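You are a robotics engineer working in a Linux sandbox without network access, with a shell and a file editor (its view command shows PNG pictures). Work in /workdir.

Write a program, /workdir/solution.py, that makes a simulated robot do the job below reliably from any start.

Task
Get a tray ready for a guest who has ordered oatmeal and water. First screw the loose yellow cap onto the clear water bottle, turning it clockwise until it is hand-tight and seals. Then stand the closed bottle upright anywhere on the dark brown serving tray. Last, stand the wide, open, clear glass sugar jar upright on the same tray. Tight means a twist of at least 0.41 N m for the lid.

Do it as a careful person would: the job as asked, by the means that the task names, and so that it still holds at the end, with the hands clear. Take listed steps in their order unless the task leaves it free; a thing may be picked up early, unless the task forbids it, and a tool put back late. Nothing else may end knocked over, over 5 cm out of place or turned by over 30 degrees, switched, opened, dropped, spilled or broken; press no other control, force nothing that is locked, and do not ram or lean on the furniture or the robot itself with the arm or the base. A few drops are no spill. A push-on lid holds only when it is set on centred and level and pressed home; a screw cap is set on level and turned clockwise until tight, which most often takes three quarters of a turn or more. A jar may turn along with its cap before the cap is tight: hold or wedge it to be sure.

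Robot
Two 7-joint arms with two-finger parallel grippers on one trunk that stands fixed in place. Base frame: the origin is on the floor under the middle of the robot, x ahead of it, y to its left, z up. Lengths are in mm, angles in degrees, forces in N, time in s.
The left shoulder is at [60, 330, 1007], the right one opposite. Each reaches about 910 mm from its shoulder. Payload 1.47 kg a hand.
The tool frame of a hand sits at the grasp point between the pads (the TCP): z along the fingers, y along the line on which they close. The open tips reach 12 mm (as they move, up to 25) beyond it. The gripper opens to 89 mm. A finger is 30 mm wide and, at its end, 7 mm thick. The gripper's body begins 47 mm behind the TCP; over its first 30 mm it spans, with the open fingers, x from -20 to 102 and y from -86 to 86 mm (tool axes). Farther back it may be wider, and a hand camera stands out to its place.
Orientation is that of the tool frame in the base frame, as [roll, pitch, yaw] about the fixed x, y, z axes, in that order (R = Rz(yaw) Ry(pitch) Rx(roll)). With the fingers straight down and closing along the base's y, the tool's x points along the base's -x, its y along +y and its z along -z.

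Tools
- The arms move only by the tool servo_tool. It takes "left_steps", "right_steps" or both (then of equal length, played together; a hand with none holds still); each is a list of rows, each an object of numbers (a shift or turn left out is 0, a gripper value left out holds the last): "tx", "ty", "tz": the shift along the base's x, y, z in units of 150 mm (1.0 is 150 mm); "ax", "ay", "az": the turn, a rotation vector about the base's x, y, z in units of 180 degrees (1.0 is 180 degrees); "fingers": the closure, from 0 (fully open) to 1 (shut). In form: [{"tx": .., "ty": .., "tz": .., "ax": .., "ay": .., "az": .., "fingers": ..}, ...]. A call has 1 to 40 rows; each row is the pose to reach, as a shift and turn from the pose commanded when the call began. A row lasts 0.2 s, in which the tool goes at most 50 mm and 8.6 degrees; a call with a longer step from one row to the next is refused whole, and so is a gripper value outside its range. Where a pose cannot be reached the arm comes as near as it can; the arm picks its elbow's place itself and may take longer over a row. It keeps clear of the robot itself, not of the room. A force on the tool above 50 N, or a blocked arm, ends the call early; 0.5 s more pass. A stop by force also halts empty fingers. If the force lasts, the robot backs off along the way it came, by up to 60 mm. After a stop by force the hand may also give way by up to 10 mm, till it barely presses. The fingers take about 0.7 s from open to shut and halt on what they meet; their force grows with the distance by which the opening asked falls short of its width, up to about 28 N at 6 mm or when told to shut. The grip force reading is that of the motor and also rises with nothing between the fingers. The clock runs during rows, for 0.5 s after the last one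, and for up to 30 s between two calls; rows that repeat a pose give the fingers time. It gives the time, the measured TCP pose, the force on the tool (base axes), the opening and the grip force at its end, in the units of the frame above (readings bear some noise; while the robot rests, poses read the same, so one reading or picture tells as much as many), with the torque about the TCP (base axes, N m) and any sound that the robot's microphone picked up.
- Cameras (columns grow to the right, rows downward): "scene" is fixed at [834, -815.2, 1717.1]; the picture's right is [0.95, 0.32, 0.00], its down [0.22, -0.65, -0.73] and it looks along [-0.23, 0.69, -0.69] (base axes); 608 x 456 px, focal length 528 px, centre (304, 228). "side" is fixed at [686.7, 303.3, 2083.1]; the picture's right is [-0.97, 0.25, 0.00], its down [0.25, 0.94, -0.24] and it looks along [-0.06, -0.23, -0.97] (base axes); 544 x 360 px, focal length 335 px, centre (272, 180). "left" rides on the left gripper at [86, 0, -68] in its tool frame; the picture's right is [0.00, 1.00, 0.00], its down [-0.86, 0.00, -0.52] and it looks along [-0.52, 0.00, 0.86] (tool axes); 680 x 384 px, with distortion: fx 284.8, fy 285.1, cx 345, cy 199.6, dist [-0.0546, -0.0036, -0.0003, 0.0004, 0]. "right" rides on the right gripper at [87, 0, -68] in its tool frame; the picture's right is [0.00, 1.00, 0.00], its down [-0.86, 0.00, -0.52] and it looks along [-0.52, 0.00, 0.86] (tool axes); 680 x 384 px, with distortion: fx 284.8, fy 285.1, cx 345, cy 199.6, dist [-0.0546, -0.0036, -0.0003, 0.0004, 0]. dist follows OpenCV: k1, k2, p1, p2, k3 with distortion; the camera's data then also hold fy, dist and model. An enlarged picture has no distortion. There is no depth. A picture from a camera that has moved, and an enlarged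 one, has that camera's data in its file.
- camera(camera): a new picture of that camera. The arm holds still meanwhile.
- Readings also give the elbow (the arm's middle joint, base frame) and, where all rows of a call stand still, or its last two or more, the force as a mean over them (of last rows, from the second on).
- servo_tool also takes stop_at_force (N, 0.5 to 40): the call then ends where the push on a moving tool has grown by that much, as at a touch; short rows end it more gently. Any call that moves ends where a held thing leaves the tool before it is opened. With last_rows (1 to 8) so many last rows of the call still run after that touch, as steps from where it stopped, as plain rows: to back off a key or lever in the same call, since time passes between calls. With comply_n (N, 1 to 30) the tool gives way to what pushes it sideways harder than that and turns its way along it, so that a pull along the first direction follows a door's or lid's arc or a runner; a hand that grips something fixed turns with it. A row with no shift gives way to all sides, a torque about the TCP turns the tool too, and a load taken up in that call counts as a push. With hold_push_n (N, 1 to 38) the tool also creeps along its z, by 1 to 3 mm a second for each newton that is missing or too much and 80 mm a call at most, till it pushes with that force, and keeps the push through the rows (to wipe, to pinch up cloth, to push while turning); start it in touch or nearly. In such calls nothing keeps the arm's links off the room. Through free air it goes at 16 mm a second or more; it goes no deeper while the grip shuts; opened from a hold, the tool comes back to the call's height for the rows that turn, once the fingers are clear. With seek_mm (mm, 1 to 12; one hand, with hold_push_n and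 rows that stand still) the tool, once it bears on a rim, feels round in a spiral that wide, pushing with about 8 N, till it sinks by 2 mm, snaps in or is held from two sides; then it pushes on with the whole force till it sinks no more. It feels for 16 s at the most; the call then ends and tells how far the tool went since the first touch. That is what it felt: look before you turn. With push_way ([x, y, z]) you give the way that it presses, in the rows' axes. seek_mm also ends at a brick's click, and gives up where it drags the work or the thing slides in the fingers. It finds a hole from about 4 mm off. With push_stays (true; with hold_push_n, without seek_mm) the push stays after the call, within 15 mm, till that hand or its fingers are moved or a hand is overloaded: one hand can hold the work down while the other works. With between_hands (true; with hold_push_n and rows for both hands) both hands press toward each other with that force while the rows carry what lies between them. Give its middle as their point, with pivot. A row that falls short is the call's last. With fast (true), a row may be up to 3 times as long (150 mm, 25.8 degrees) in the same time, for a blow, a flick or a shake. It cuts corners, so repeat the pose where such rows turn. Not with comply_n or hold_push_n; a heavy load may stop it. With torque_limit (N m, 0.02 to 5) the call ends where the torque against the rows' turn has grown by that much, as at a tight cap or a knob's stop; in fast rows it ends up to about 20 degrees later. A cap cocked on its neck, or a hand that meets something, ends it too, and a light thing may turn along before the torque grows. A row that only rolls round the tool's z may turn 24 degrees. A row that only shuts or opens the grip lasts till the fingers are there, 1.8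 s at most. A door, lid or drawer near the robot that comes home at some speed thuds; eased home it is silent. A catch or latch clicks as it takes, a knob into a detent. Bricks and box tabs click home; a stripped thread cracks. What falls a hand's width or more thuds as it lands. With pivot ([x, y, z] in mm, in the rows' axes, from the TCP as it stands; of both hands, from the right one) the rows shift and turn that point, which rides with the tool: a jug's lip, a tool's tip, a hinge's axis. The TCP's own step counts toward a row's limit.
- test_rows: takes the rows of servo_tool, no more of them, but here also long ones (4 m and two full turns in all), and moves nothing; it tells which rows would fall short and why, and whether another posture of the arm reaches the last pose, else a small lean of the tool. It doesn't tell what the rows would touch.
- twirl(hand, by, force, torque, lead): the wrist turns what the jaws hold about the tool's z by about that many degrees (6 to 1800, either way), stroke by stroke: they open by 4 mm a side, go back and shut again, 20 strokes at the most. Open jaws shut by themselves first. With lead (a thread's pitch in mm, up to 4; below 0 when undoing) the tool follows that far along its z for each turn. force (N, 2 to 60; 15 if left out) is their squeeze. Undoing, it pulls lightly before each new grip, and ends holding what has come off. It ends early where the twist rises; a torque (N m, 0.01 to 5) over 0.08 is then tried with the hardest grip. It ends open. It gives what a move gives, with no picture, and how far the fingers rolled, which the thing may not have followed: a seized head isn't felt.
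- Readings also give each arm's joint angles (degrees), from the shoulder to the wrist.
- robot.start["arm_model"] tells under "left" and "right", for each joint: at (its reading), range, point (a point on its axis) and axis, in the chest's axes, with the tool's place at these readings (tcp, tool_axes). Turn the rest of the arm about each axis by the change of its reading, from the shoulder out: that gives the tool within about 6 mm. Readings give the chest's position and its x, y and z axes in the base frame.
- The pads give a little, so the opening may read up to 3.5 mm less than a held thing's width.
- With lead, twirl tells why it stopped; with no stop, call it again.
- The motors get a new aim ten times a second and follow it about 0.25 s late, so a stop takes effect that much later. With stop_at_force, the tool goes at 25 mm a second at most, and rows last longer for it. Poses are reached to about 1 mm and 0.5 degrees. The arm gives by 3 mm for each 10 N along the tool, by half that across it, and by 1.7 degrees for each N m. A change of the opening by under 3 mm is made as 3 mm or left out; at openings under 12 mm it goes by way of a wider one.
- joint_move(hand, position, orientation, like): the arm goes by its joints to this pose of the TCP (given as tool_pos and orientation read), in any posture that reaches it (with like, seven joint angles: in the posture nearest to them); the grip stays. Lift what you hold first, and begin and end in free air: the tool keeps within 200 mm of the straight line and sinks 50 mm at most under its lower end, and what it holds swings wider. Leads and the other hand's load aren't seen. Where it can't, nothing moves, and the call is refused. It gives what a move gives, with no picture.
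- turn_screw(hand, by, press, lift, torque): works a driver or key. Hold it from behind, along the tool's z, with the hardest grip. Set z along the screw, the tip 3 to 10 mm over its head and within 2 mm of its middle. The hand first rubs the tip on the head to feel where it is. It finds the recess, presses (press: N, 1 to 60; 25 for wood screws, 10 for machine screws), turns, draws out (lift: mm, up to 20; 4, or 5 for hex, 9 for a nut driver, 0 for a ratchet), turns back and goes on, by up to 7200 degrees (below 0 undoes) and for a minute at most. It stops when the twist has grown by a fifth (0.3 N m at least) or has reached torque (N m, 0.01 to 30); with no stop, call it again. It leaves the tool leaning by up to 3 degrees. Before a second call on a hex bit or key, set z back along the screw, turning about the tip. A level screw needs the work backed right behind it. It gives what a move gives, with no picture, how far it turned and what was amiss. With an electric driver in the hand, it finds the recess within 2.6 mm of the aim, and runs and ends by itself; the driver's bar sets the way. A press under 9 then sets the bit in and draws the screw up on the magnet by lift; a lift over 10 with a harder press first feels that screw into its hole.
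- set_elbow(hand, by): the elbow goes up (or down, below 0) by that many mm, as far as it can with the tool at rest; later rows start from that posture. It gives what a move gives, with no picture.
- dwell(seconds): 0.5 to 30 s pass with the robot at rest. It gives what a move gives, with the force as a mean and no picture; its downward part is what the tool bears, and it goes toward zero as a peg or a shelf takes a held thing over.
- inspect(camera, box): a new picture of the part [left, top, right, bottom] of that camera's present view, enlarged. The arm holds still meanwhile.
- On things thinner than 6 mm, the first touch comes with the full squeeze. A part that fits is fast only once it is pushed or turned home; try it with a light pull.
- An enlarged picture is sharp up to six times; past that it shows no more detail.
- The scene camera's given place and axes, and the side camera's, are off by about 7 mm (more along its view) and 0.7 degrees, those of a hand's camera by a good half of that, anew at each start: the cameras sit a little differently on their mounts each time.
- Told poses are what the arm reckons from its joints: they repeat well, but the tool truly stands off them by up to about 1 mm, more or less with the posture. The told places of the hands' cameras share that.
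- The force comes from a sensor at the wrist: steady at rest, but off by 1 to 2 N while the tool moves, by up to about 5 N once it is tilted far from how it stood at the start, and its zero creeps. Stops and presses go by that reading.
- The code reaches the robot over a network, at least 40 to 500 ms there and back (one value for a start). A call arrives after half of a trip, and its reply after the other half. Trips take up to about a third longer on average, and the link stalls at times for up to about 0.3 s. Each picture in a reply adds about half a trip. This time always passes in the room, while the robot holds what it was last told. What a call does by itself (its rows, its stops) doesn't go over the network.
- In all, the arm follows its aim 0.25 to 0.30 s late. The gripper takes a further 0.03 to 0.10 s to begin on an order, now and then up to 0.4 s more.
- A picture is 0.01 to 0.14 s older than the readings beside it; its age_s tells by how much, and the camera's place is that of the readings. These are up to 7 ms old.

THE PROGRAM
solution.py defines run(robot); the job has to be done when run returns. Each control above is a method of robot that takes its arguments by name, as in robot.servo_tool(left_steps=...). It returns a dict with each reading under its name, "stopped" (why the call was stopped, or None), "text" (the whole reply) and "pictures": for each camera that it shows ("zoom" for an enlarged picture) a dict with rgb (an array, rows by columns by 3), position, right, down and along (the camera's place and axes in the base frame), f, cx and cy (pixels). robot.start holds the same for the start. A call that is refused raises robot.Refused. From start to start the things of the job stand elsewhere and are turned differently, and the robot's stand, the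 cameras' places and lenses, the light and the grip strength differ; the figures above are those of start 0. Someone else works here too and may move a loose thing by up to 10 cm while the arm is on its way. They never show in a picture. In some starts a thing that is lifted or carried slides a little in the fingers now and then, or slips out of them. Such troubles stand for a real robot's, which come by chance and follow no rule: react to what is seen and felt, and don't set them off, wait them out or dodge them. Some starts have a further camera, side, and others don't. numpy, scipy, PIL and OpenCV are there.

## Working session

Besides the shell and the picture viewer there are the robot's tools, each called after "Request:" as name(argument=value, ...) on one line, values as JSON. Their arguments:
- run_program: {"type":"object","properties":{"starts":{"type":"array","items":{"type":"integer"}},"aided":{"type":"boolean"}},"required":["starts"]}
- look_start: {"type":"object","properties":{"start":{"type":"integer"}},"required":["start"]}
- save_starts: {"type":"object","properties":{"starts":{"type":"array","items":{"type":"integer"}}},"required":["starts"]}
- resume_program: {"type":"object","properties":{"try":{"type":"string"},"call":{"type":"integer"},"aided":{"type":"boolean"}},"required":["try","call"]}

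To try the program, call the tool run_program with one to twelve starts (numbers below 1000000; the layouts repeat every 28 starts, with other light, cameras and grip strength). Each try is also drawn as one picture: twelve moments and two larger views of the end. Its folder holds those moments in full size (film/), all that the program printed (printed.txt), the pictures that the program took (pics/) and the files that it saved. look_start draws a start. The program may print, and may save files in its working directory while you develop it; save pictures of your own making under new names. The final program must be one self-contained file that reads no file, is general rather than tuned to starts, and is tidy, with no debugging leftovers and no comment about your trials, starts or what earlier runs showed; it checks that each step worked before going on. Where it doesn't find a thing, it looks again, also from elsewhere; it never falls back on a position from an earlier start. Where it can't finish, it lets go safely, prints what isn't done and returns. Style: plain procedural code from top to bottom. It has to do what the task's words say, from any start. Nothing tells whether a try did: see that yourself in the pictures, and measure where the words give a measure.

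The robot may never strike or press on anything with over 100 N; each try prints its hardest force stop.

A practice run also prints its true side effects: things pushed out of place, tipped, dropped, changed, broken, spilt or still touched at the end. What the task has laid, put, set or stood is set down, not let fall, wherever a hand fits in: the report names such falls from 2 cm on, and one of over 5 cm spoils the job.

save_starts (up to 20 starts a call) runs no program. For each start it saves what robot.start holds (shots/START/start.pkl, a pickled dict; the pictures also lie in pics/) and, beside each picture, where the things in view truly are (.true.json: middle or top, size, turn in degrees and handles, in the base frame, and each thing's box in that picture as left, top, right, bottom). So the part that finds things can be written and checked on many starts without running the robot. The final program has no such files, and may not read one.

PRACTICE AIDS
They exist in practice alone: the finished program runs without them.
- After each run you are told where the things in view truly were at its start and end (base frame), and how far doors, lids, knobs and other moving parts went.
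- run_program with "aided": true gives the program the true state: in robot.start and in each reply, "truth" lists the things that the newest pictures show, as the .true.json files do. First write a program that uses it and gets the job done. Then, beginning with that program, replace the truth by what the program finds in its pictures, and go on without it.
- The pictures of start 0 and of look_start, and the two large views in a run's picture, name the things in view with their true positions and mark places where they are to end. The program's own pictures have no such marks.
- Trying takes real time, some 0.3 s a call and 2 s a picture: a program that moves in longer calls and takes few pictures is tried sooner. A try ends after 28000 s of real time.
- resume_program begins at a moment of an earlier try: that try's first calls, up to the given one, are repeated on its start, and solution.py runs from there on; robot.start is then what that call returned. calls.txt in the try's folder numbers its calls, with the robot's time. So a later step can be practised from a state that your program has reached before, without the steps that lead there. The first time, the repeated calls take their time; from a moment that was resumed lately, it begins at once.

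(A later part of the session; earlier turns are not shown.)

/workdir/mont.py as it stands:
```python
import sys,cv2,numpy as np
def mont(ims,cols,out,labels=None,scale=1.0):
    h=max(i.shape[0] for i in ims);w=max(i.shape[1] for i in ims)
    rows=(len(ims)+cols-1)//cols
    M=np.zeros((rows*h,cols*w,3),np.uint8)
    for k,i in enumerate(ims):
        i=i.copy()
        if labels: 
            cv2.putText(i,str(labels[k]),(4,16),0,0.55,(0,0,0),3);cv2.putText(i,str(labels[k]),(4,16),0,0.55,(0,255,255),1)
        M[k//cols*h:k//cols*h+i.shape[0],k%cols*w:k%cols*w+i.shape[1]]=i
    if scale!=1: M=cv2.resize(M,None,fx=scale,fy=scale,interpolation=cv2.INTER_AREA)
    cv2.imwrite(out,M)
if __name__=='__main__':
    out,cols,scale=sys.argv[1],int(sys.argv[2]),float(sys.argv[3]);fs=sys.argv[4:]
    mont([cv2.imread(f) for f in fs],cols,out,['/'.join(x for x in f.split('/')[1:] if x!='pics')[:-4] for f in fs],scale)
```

View /workdir/v/a.png

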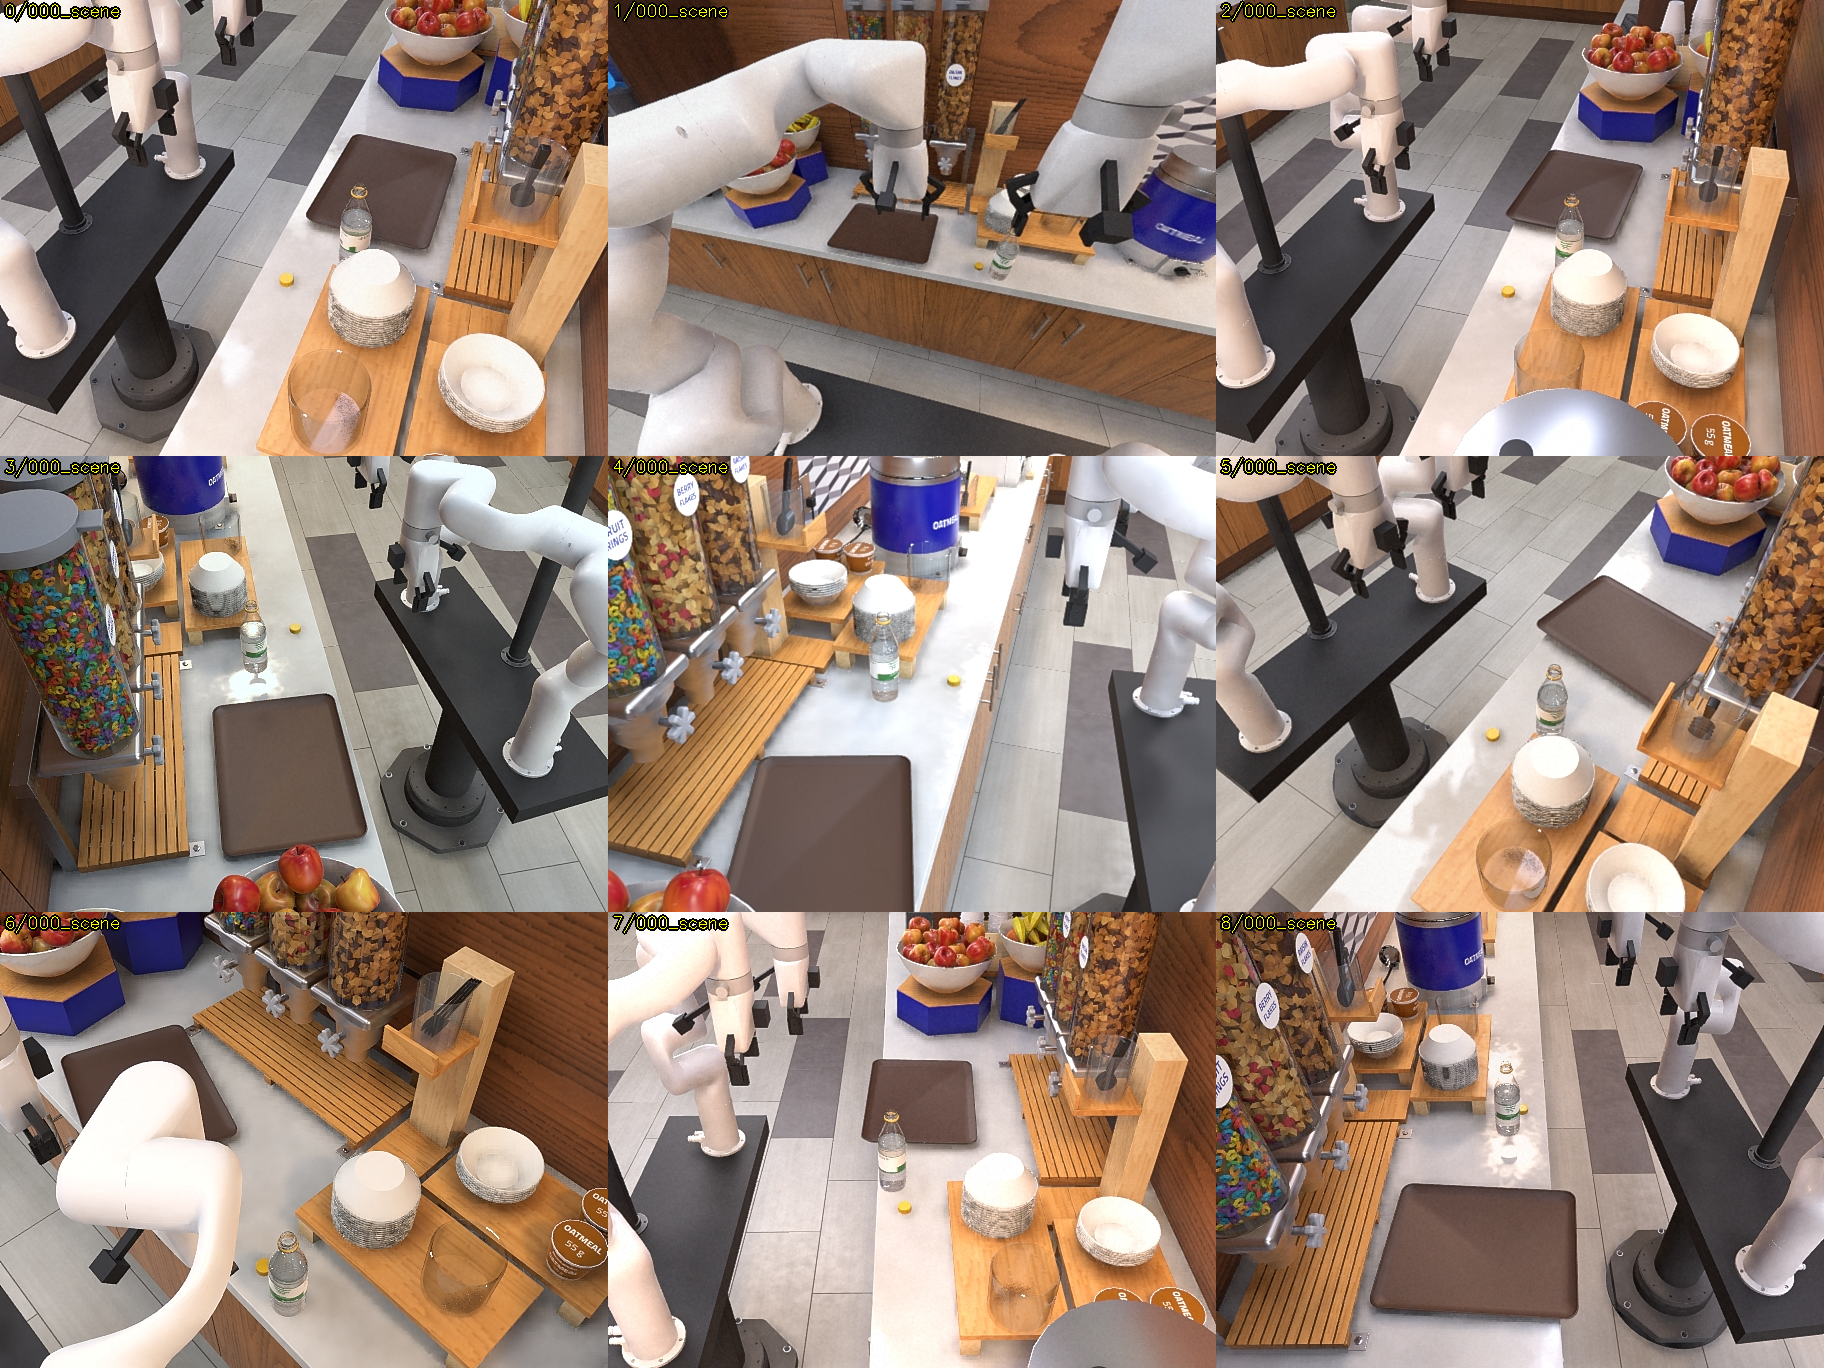

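View /workdir/v/c.png

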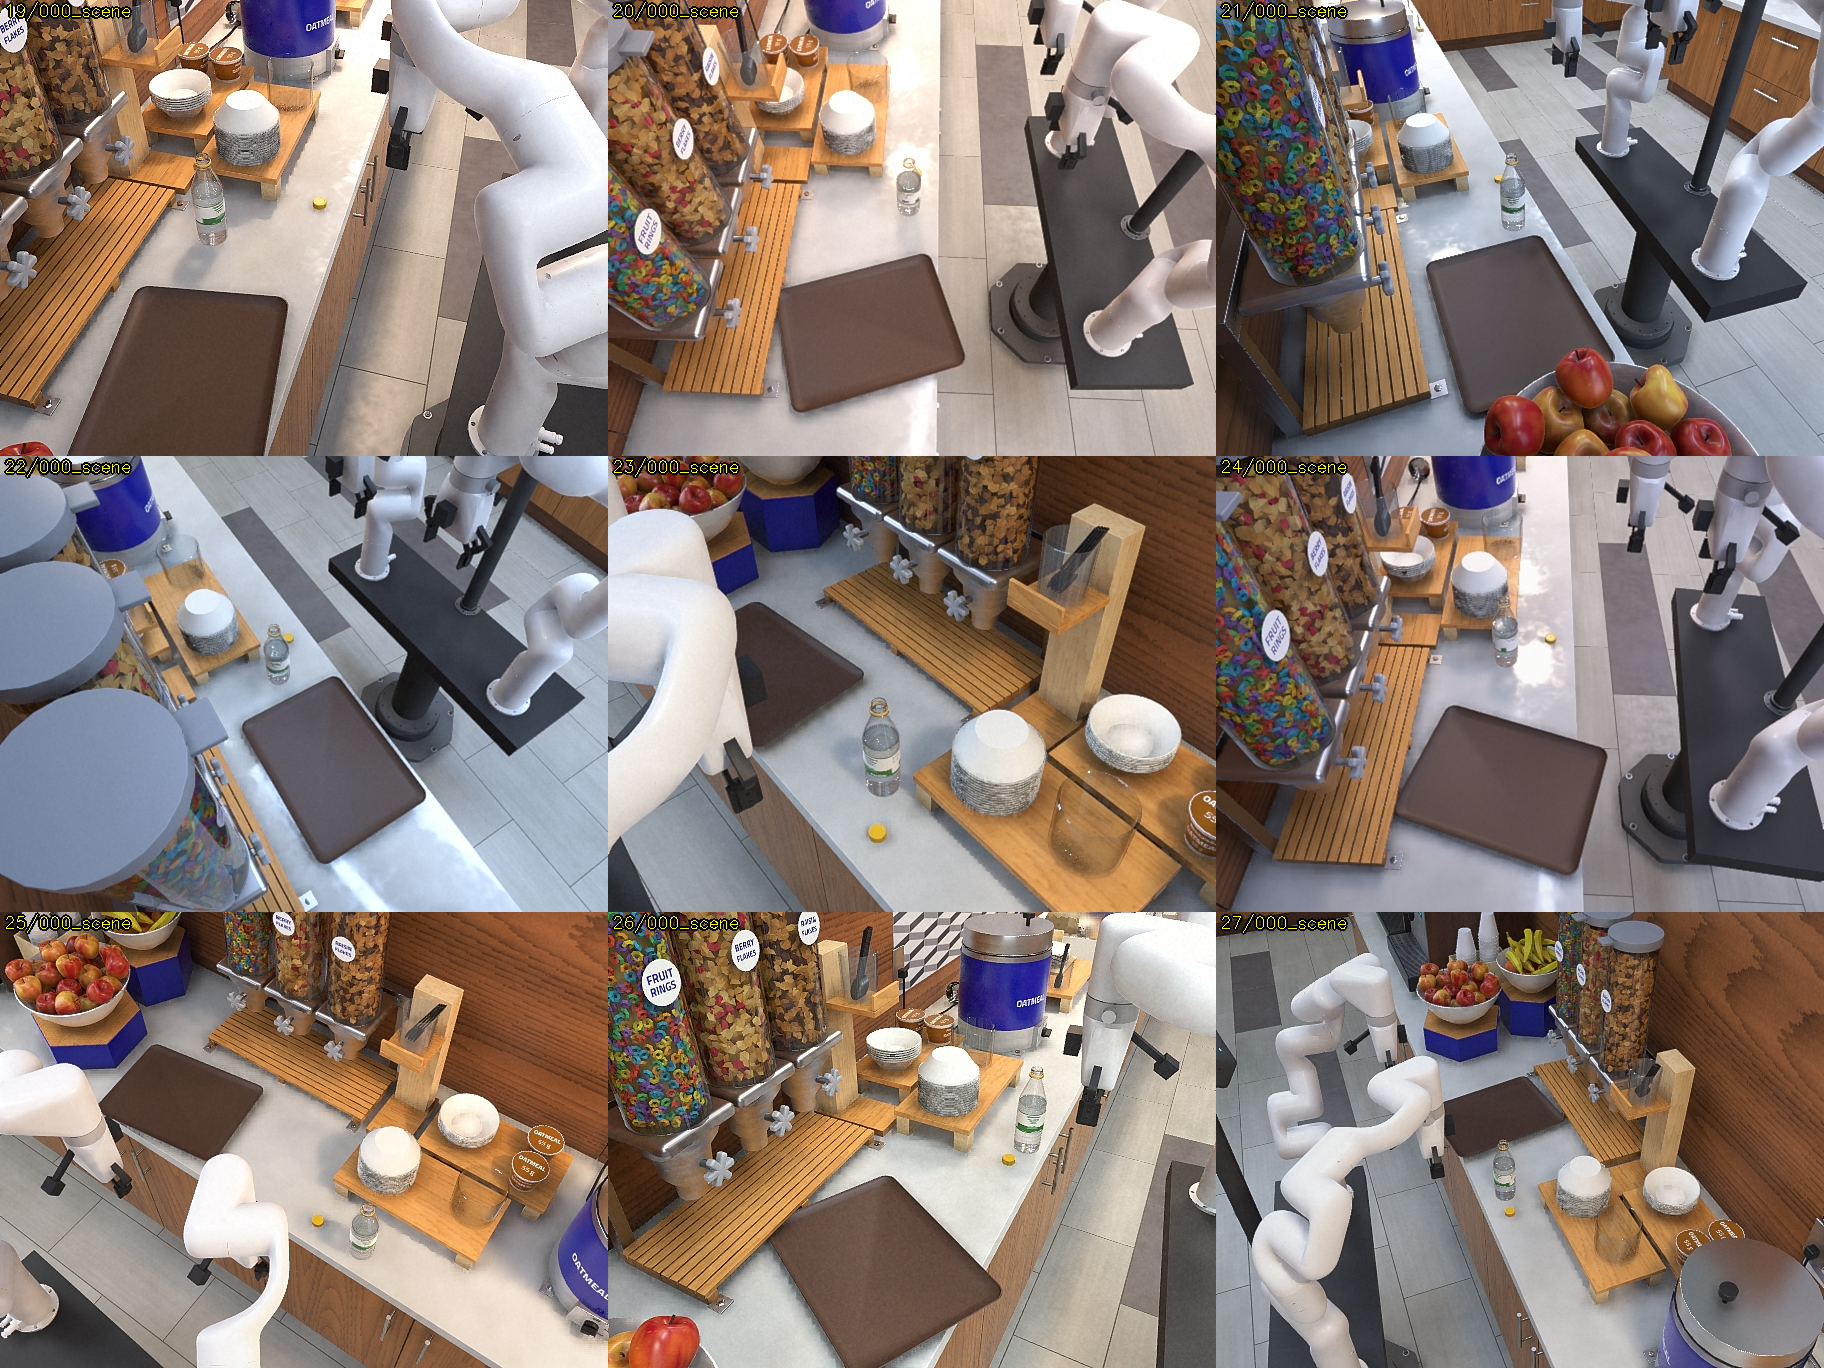

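View /workdir/v/d.png

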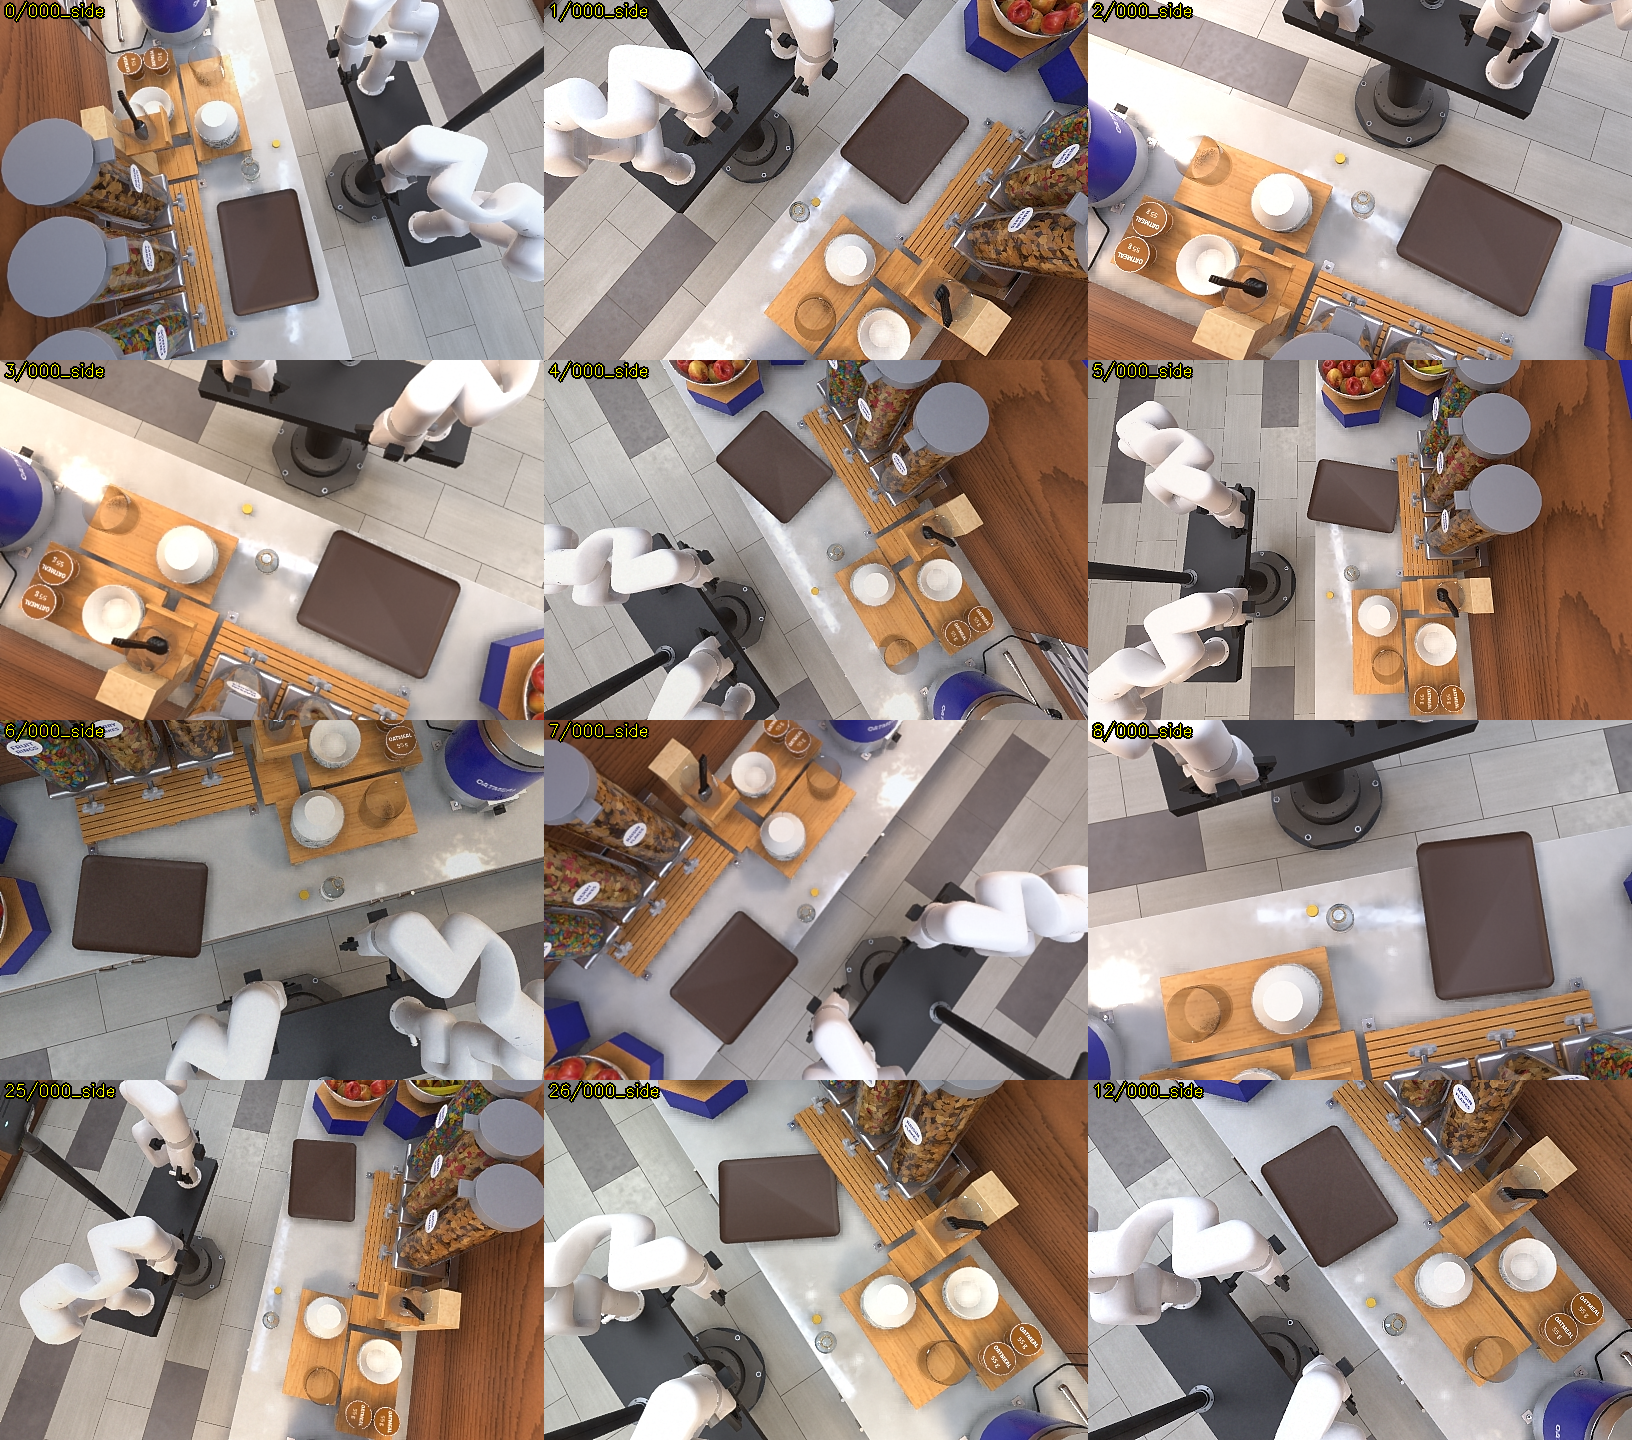

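```bash
cd /workdir; python3 -c "
import numpy,scipy,cv2,PIL;print(numpy.__version__,scipy.__version__,cv2.__version__,PIL.__version__)
for m in ['torch','sklearn','matplotlib','numba','skimage']:
    try: __import__(m);print(m,'ok')
    except Exception as e: print(m,'no')
"
cat > kin.py <<'E'
import numpy as np,pickle
from scipy.spatial.transform import Rotation as Rot
from scipy.optimize import least_squares
def fk(m,q,pts=False):
    R=np.eye(3);t=np.zeros(3);P=[];A=[]
    for p,a,d in zip(np.array(m['point']),np.array(m['axis']),np.radians(np.array(q)-m['at'])):
        P.append(R@p+t+[0,0,1007]);A.append(R@a)
        r=Rot.from_rotvec(a/np.linalg.norm(a)*d).as_matrix()
        t=t+R@(p-r@p);R=R@r
    pos=R@m['tcp']+t+[0,0,1007];ax=R@np.array(m['tool_axes']).T
    return (pos,ax,np.array(P),np.array(A)) if pts else (pos,ax)
def ik(m,pos,R,q0,n=60):
    q=np.array(q0,float);lo,hi=np.array(m['range']).T
    for i in range(n):
        p,r,P,A=fk(m,q,True)
        e=np.r_[(pos-p)/300,Rot.from_matrix(R@r.T).as_rotvec()]
        if np.linalg.norm(e)<1e-3:break
        J=np.vstack([np.cross(A,p-P).T/300,A.T])
        dq=J.T@np.linalg.solve(J@J.T+2e-3*np.eye(6),e)
        dq*=min(1,0.25/np.abs(dq).max())
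        q=np.clip(q+np.degrees(dq),lo+2,hi-2)
    return q,np.linalg.norm(e)*300
def axes(head,tilt,roll=0):
    # camera ahead/on top at roll 0; tilt from straight down toward heading
    return (Rot.from_euler('z',head,degrees=True)*Rot.from_euler('y',-tilt,degrees=True)*Rot.from_euler('x',180,degrees=True)*Rot.from_euler('z',roll,degrees=True)).as_matrix()
M=pickle.load(open('/workdir/shots/0/start.pkl','rb'))['arm_model']
E
python3 -c "
from kin import *
np.set_printoptions(precision=0,suppress=True)
m=M['right']
for z in [875,980,1030,1090,1130,1200,1300]:
  out=[]
  for tilt in [0,10,20,30,45,60,75,90]:
    q=np.array([0,0,0,90,0,90,0.])
    for d in range(450,1000,5):
        q2,e=ik(m,np.array([60+d,-330,z]),axes(0,tilt),q)
        if e>1:break
        q=q2
    out.append(d-5)
  print(z,out,q)
print(ik(m,np.array([560,-100,1090]),axes(0,0,180),m['at']))
print(ik(m,np.array([560,-100,1090]),axes(0,0,0),[40,0,0,90,0,90,0]))
print(ik(m,np.array([560,-100,1090]),axes(0,0,90),[40,0,0,90,0,90,0]))
m=M['left']
for p,h in [((516,-210,980),-50),((659,-258,980),-45),((560,-50,980),-40),((560,-50,980),-70),((600,400,980),0),((560,300,980),0),((590,140,980),-20),((450,190,1030),-20)]:
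  for t in (55,70,80): print(p,h,t,ik(m,np.array(p),axes(h,t,0),[40,0,0,70,0,20,0]))
"

```

```text
2.3.5 1.16.1 4.12.0 12.3.0
torch no
sklearn no
matplotlib no
numba no
skimage no
875 [715, 760, 800, 835, 875, 895, 890, 445] [ 0.  0.  0. 90.  0. 90.  0.]
980 [685, 735, 780, 820, 870, 900, 905, 445] [ 0.  0.  0. 90.  0. 90.  0.]
1030 [665, 715, 760, 805, 860, 895, 905, 890] [ -0.  78.   0.  35.   0. -23.  -0.]
1090 [635, 685, 735, 785, 845, 885, 900, 895] [  0.  76.  -0.  29.   0. -15.  -0.]
1130 [610, 660, 715, 765, 830, 875, 895, 895] [-0. 76. -0. 23.  0. -9.  0.]
1200 [550, 610, 665, 720, 795, 850, 880, 885] [ 0. 67. -0. 27.  0. -4. -0.]
1300 [445, 500, 570, 635, 725, 795, 840, 855] [ 0. 54. -0. 35.  0.  1. -0.]
(array([  62.,   21.,  -50.,   77.,   16.,   89., -165.]), np.float64(0.03948753063440585))
(array([32., 16., -9., 77.,  2., 87., 23.]), np.float64(0.1073805799850359))
(array([ 35.,  16., -12.,  77.,   3.,  87., 113.]), np.float64(0.008013187443101805))
(516, -210, 980) -50 55 (array([ 49.,  24.,   1., 112.,   0., -11.,  -0.]), np.float64(0.017399701429679247))
(516, -210, 980) -50 70 (array([ 41.,  31.,  12., 116.,   5., -36., -10.]), np.float64(0.002708245590451595))
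(516, -210, 980) -50 80 (array([ 41.,  37.,  11., 114.,   2., -51.,  -8.]), np.float64(0.09948227542963757))
(659, -258, 980) -45 55 (array([43., 49.,  3., 70., -4.,  6.,  2.]), np.float64(0.054663259079408937))
(659, -258, 980) -45 70 (array([ 44.,  52.,   0.,  76.,  -3., -18.,   2.]), np.float64(0.24885795845794703))
(659, -258, 980) -45 80 (array([ 44.,  58.,   1.,  74.,  -1., -32.,   0.]), np.float64(0.0772217720338285))
(560, -50, 980) -40 55 (array([ 36.,  12.,  -5., 129., -25., -18.,  20.]), np.float64(0.10005975024084013))
(560, -50, 980) -40 70 (array([ 58.,  22., -28., 133., -16., -45.,  18.]), np.float64(0.0012518896506936578))
(560, -50, 980) -40 80 (array([ 54.,  29., -23., 132.,  -9., -61.,  14.]), np.float64(0.010406722777086184))
(560, -50, 980) -70 55 (array([  69.,   15.,  -42.,  115.,   89.,   39., -106.]), np.float64(0.02220183506160144))
(560, -50, 980) -70 70 (array([  87.,   26.,  -66.,  121.,  117.,   60., -123.]), np.float64(0.004051791496863294))
(560, -50, 980) -70 80 (array([ 138.,  -79.,  -89.,  129.,   26.,  -16., -105.]), np.float64(0.004816894038299582))
(600, 400, 980) 0 55 (array([ 70.,  -6., -84., 147., -23., -21.,   9.]), np.float64(0.16583592937499922))
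(600, 400, 980) 0 70 (array([ 31.,  15., -51., 149., -27., -54.,  22.]), np.float64(0.015586009617857397))
(600, 400, 980) 0 80 (array([ 22.,  25., -41., 148., -18., -72.,  20.]), np.float64(0.1793514209570856))
(560, 300, 980) 0 55 (array([-26., -11.,  30., 156.,  -1., -22.,   7.]), np.float64(0.22934478871910896))
(560, 300, 980) 0 70 (array([-28.,   4.,  37., 159.,  11., -53.,  -6.]), np.float64(0.060243506152869414))
(560, 300, 980) 0 80 (array([-24.,  17.,  34., 158.,  10., -74., -11.]), np.float64(0.05114852110959308))
(590, 140, 980) -20 55 (array([ 26.,   2.,  -7., 144.,  -3., -21.,   2.]), np.float64(0.028524639191891087))
(590, 140, 980) -20 70 (array([ 22.,  11.,  -3., 147.,  -1., -49.,   1.]), np.float64(0.01104541432536183))
(590, 140, 980) -20 80 (array([ 22.,  21.,  -3., 146.,  -1., -67.,   1.]), np.float64(0.0013062730213875095))
(450, 190, 1030) -20 55 (array([ 20., -39.,  -3., 169., -10.,  -4.,   7.]), np.float64(0.00720926215890036))
(450, 190, 1030) -20 70 (array([ 13., -29.,   4., 176.,  -7., -38.,   6.]), np.float64(0.005561551775520968))
(450, 190, 1030) -20 80 (array([  9., -13.,   9., 176.,  -2., -64.,   3.]), np.float64(0.06409539892171962))
```

```bash
cd /workdir; cat > xlib.py <<'E'
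import numpy as np, cv2, pickle, time
from scipy.spatial.transform import Rotation as Rot
np.set_printoptions(precision=2,suppress=True)
S={}
def note(r,tag=''):
    S.update({k:v for k,v in r.items()})
    if tag: print('--',tag,'t',r.get('clock'),'stop',r.get('stopped'),'pics',list(r.get('pictures',{})))
    return r
def show(h):
    print('   ',h,S[h+'_tool_pos'],S[h+'_orientation'],'F',S[h+'_force'],'M',S[h+'_moment'],'w',S[h+'_width'],S[h+'_finger_force'],'q',S[h+'_joint angles'])
def pose(h):
    return np.array(S[h+'_tool_pos'],float),Rot.from_euler('xyz',S[h+'_orientation'],degrees=True).as_matrix()
def axes(head,tilt,roll=0):
    return (Rot.from_euler('z',head,degrees=True)*Rot.from_euler('y',-tilt,degrees=True)*Rot.from_euler('x',180,degrees=True)*Rot.from_euler('z',roll,degrees=True)).as_matrix()
def move(robot,h,pos=None,R=None,fingers=None,speed=200,turn=38,tag='move',**o):
    p0,R0=pose(h)
    d=np.zeros(3) if pos is None else np.array(pos,float)-p0
    w=np.zeros(3) if R is None else Rot.from_matrix(R@R0.T).as_rotvec(degrees=True)
    n=int(max(np.linalg.norm(d)/speed*5,np.linalg.norm(w)/turn*5))+1
    v=np.convolve(np.ones(n),np.ones(3));s=np.cumsum(v)/v.sum()
    rows=[dict(zip(['tx','ty','tz','ax','ay','az'],map(float,np.r_[d*k/150,w*k/180]))) for k in s]
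    if fingers is not None:
        for r in rows:r['fingers']=float(fingers)
    r=note(robot.servo_tool(**{h+'_steps':rows},**o),tag);show(h);return r
def grip(robot,h,f):
    r=note(robot.servo_tool(**{h+'_steps':[{'fingers':float(f)}]*3}),'grip');show(h);return r
def truth(n):
    return S.setdefault('T',{}).get(n)
def snap(robot,c,name,box=None):
    r=robot.camera(camera=c) if box is None else robot.inspect(camera=c,box=[int(b) for b in box])
    note(r)
    for t in r.get('truth',[]) or []: S.setdefault('T',{})[t['name']]=t
    p=dict(r['pictures'][c if box is None else 'zoom'])
    p['state']={k:v for k,v in S.items() if k not in('pictures','arm_model')}
    pickle.dump(p,open(name+'.pkl','wb'))
    cv2.imwrite(name+'.png',p['rgb'][:,:,::-1])
    return p
def proj(p,X):
    d=np.asarray(X,float)-p['position'];z=d@p['along'];x=d@p['right']/z;y=d@p['down']/z
    if 'dist' in p:
        k1,k2,p1,p2,k3=p['dist'];r=x*x+y*y;g=1+k1*r+k2*r*r+k3*r**3
        x,y=x*g+2*p1*x*y+p2*(r+2*x*x),y*g+p1*(r+2*y*y)+2*p2*x*y
    return np.stack([p['cx']+p['f']*x,p['cy']+p.get('fy',p['f'])*y],-1)
def zoom(robot,c,p,X,half,name):
    u,v=proj(p,X);r=half*p['f']/((np.array(X)-p['position'])@p['along'])
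    H,W=p['rgb'].shape[:2]
    try: return snap(robot,c,name,[max(0,u-r),max(0,v-r),min(W,u+r),min(H,v+r)])
    except robot.Refused as e: print('refused',e)
def begin(robot):
    note(robot.start)
    for t in robot.start.get('truth',[]) or []: S.setdefault('T',{})[t['name']]=t
E
cat > x1.py <<'E'
def run(robot):
    begin(robot)
    print(robot.start.get('truth'))
    r=move(robot,'right',[400,-300,1280],axes(100,0));print(r['text'])
    move(robot,'right',[520,-250,1250],axes(10,35))
    move(robot,'left',[400,300,1280],axes(-100,0))
    move(robot,'left',[520,300,1250],axes(0,35))
    snap(robot,'left','a_left');snap(robot,'scene','a_scene')
    p=snap(robot,'right','a_right')
    J=np.array(truth('brown sugar jar')['centre']);B=np.array(truth('water bottle')['centre']);C=np.array(truth('lid')['centre'])
    z=zoom(robot,'right',p,J,130,'a_jar');print({k:(v if k!='rgb' else v.shape) for k,v in z.items() if k!='state'});print(S['text'])
    zoom(robot,'right',p,B,130,'a_bot')
    move(robot,'right',[J[0]-130,J[1],1200],axes(0,35))
    p=snap(robot,'right','b_right');zoom(robot,'right',p,J,110,'b_jar')
    move(robot,'right',[B[0]-60,B[1]-30,1180],axes(25,30))
    p=snap(robot,'right','c_right');zoom(robot,'right',p,B+[0,0,106],40,'c_neck')
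    p=snap(robot,'scene','c_scene');zoom(robot,'scene',p,pose('right')[0]+[0,0,100],200,'c_hand')
    move(robot,'left',[480,200,1180],axes(-60,90))
    snap(robot,'left','d_left')
    move(robot,'left',[480,200,1180],axes(-60,120))
    snap(robot,'left','e_left')
E
cat xlib.py x1.py > solution.py
```

```text
(no output)
```

Request:
run_program(starts=[0], aided=true)

```text
start 0: the program ran to its end; ended at 29 s after 21 calls; force stops 0; side effects: none; picture: runs/003_start0/film.png
truly, at the start (base frame, mm): water bottle middle [677.0, -16.0, 971.0], turned -176.0 degrees; serving tray middle [692.0, 259.0, 874.0], turned 87.0 degrees; brown sugar jar middle [736.0, -426.0, 990.0], turned -146.0 degrees; lid middle [556.0, -116.0, 871.0], turned 179.0 degrees; foam bowl middle [749.0, -200.0, 1041.0], turned -6.0 degrees; foam bowl middle [749.0, -200.0, 1034.0], turned -6.0 degrees; foam bowl middle [749.0, -200.0, 1028.0], turned -6.0 degrees; foam bowl middle [749.0, -200.0, 1021.0], turned -6.0 degrees; foam bowl middle [749.0, -200.0, 1015.0], turned -6.0 degrees; foam bowl middle [749.0, -200.0, 1008.0], turned -6.0 degrees
truly, at the end (base frame, mm): water bottle middle [677.0, -16.0, 971.0], turned -176.0 degrees; serving tray middle [692.0, 259.0, 874.0], turned 87.0 degrees; brown sugar jar middle [736.0, -426.0, 990.0], turned -146.0 degrees; foam bowl middle [749.0, -200.0, 1041.0], turned -6.0 degrees; foam bowl middle [749.0, -200.0, 1034.0], turned -6.0 degrees; foam bowl middle [749.0, -200.0, 1028.0], turned -6.0 degrees; foam bowl middle [749.0, -200.0, 1021.0], turned -6.0 degrees; foam bowl middle [749.0, -200.0, 1015.0], turned -6.0 degrees; foam bowl middle [749.0, -200.0, 1008.0], turned -6.0 degrees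; foam bowl middle [749.0, -200.0, 1002.0], turned -6.0 degrees; foam bowl middle [749.0, -200.0, 996.0], turned -6.0 degrees; foam bowl middle [749.0, -200.0, 989.0], turned -6.0 degrees; foam bowl middle [749.0, -200.0, 983.0], turned -6.0 degrees; foam bowl middle [749.0, -200.0, 976.0], turned -6.0 degrees; foam bowl middle [749.0, -200.0, 970.0], turned -6.0 degrees; foam bowl middle [749.0, -200.0, 964.0], turned -6.0 degrees

    right [400.8, -300.5, 1280.6] [180.0, 0.2, 99.8] F [0.0, 0.1, -0.1] M [-0.03, -0.01, 0.0] w 88.8 0.0 q [47.5, -13.9, -31.3, 74.5, -8.3, 117.3, -86.6]
clock: 3.2
left_tool_pos: [352.3, 170.4, 1230.7]
left_orientation: [180.0, 0.0, 179.9]
left_force: [0.1, -0.7, 0.2]
left_moment: [0.11, 0.02, 0.0]
left_width: 88.8
left_finger_force: 0.1
left_joint angles: [72.7, -23.4, -29.0, 91.4, -11.8, 109.0, -138.3]
left_elbow: [61.9, 409.0, 1294.1]
right_tool_pos: [400.8, -300.5, 1280.6]
right_orientation: [180.0, 0.2, 99.8]
right_force: [0.0, 0.1, -0.1]
right_moment: [-0.03, -0.01, 0.0]
right_width: 88.8
right_finger_force: 0.0
right_joint angles: [47.5, -13.9, -31.3, 74.5, -8.3, 117.3, -86.6]
right_elbow: [62.2, -368.1, 1302.1]
right joints allow a turn about the tool's z of: [270.0, -140.0]
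chest position: [0.0, -0.1, 1007.0]
chest axes: [[1.0, 0.0, 0.0], [0.0, 1.0, 0.0001], [0.0, -0.0001, 1.0]]
-- move t 6.9 stop None pics []
    right [519.4, -249.1, 1249.6] [179.7, -35.0, 10.4] F [-0.2, 0.2, -1.5] M [-0.01, -0.16, -0.02] w 88.8 0.0 q [28.8, -24.7, -13.4, 107.8, -9.7, 61.5, 6.6]
-- move t 10.1 stop None pics []
    left [400.1, 300.5, 1279.9] [-180.0, -0.1, -100.0] F [0.1, 0.1, -0.3] M [-0.02, 0.01, 0.01] w 88.8 0.0 q [50.6, -14.6, -33.3, 74.6, -8.9, 117.4, -86.0]
-- move t 14.0 stop None pics []
    left [519.4, 300.3, 1250.1] [179.7, -34.9, 0.2] F [-0.1, 0.3, 0.8] M [-0.03, 0.05, -0.02] w 88.8 0.1 q [25.8, -25.9, -14.6, 108.3, -13.9, 62.6, 13.4]
{'position': array([ 550.2, -242.3, 1354. ]), 'right': array([ 0.18, -0.98,  0.  ]), 'down': array([-0.98, -0.18, -0.07]), 'along': array([ 0.07,  0.01, -1.  ]), 'f': 504.9, 'cx': 39.0, 'cy': 374.7, 'age_s': 0.026, 'rgb': (385, 680, 3)}
1.77 times; it has an f, cx and cy of its own
-- move t 17.3 stop None pics []
    right [605.6, -426.5, 1200.3] [-180.0, -35.2, -0.2] F [-0.8, 0.1, -1.3] M [-0.02, -0.21, -0.02] w 88.8 0.0 q [23.5, -11.1, -31.8, 103.1, -0.5, 51.5, -9.3]
-- move t 20.9 stop None pics []
    right [617.1, -45.3, 1179.7] [-179.9, -30.1, 25.1] F [0.3, 0.2, -0.7] M [0.0, -0.02, 0.0] w 88.8 0.0 q [36.3, 7.8, -9.8, 84.5, 0.6, 57.8, 1.5]
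-- move t 24.9 stop None pics []
    left [480.5, 200.2, 1179.9] [-121.5, -89.8, -118.6] F [1.8, -1.4, 1.7] M [0.22, 0.11, -0.13] w 88.8 0.1 q [79.2, -81.7, -63.8, 152.3, -11.3, 7.1, -51.7]
-- move t 29.1 stop None pics []
    left [480.4, 200.6, 1180.4] [0.1, -59.8, 120.1] F [1.6, -1.4, 2.0] M [0.13, 0.0, -0.09] w 88.8 0.0 q [35.0, -22.0, -44.2, 151.6, 116.0, 87.5, -145.0]
```

```bash
cd /workdir; ls runs/003_start0 runs/003_start0/*/ | head -70; cd runs/003_start0; python3 ../../mont.py ../../v/a.png 2 1 ./{a_left,a_right,a_jar,a_bot,b_right,b_jar,c_right,c_neck}.png;python3 ../../mont.py ../../v/b.png 2 1 ./{c_scene,c_hand,d_left,e_left}.png
```

```text
runs/003_start0:
a_bot.pkl
a_bot.png
a_jar.pkl
a_jar.png
a_left.pkl
a_left.png
a_right.pkl
a_right.png
a_scene.pkl
a_scene.png
b_jar.pkl
b_jar.png
b_right.pkl
b_right.png
c_hand.pkl
c_hand.png
c_neck.pkl
c_neck.png
c_right.pkl
c_right.png
c_scene.pkl
c_scene.png
calls.txt
d_left.pkl
d_left.png
e_left.pkl
e_left.png
film
film.png
pics
printed.txt
solution.py

runs/003_start0/film/:
00_0s.png
01_7s.png
02_7s.png
03_14s.png
04_14s.png
05_14s.png
06_21s.png
07_21s.png
08_21s.png
09_29s.png
10_29s.png
11_29s.png

runs/003_start0/pics/:
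000_left.json
000_left.png
000_right.json
000_right.png
000_scene.json
000_scene.png
000_side.json
000_side.png
007_left.json
007_left.png
008_scene.json
008_scene.png
009_right.json
009_right.png
010_zoom.json
010_zoom.png
011_zoom.json
011_zoom.png
013_right.json
013_right.png
014_zoom.json
```

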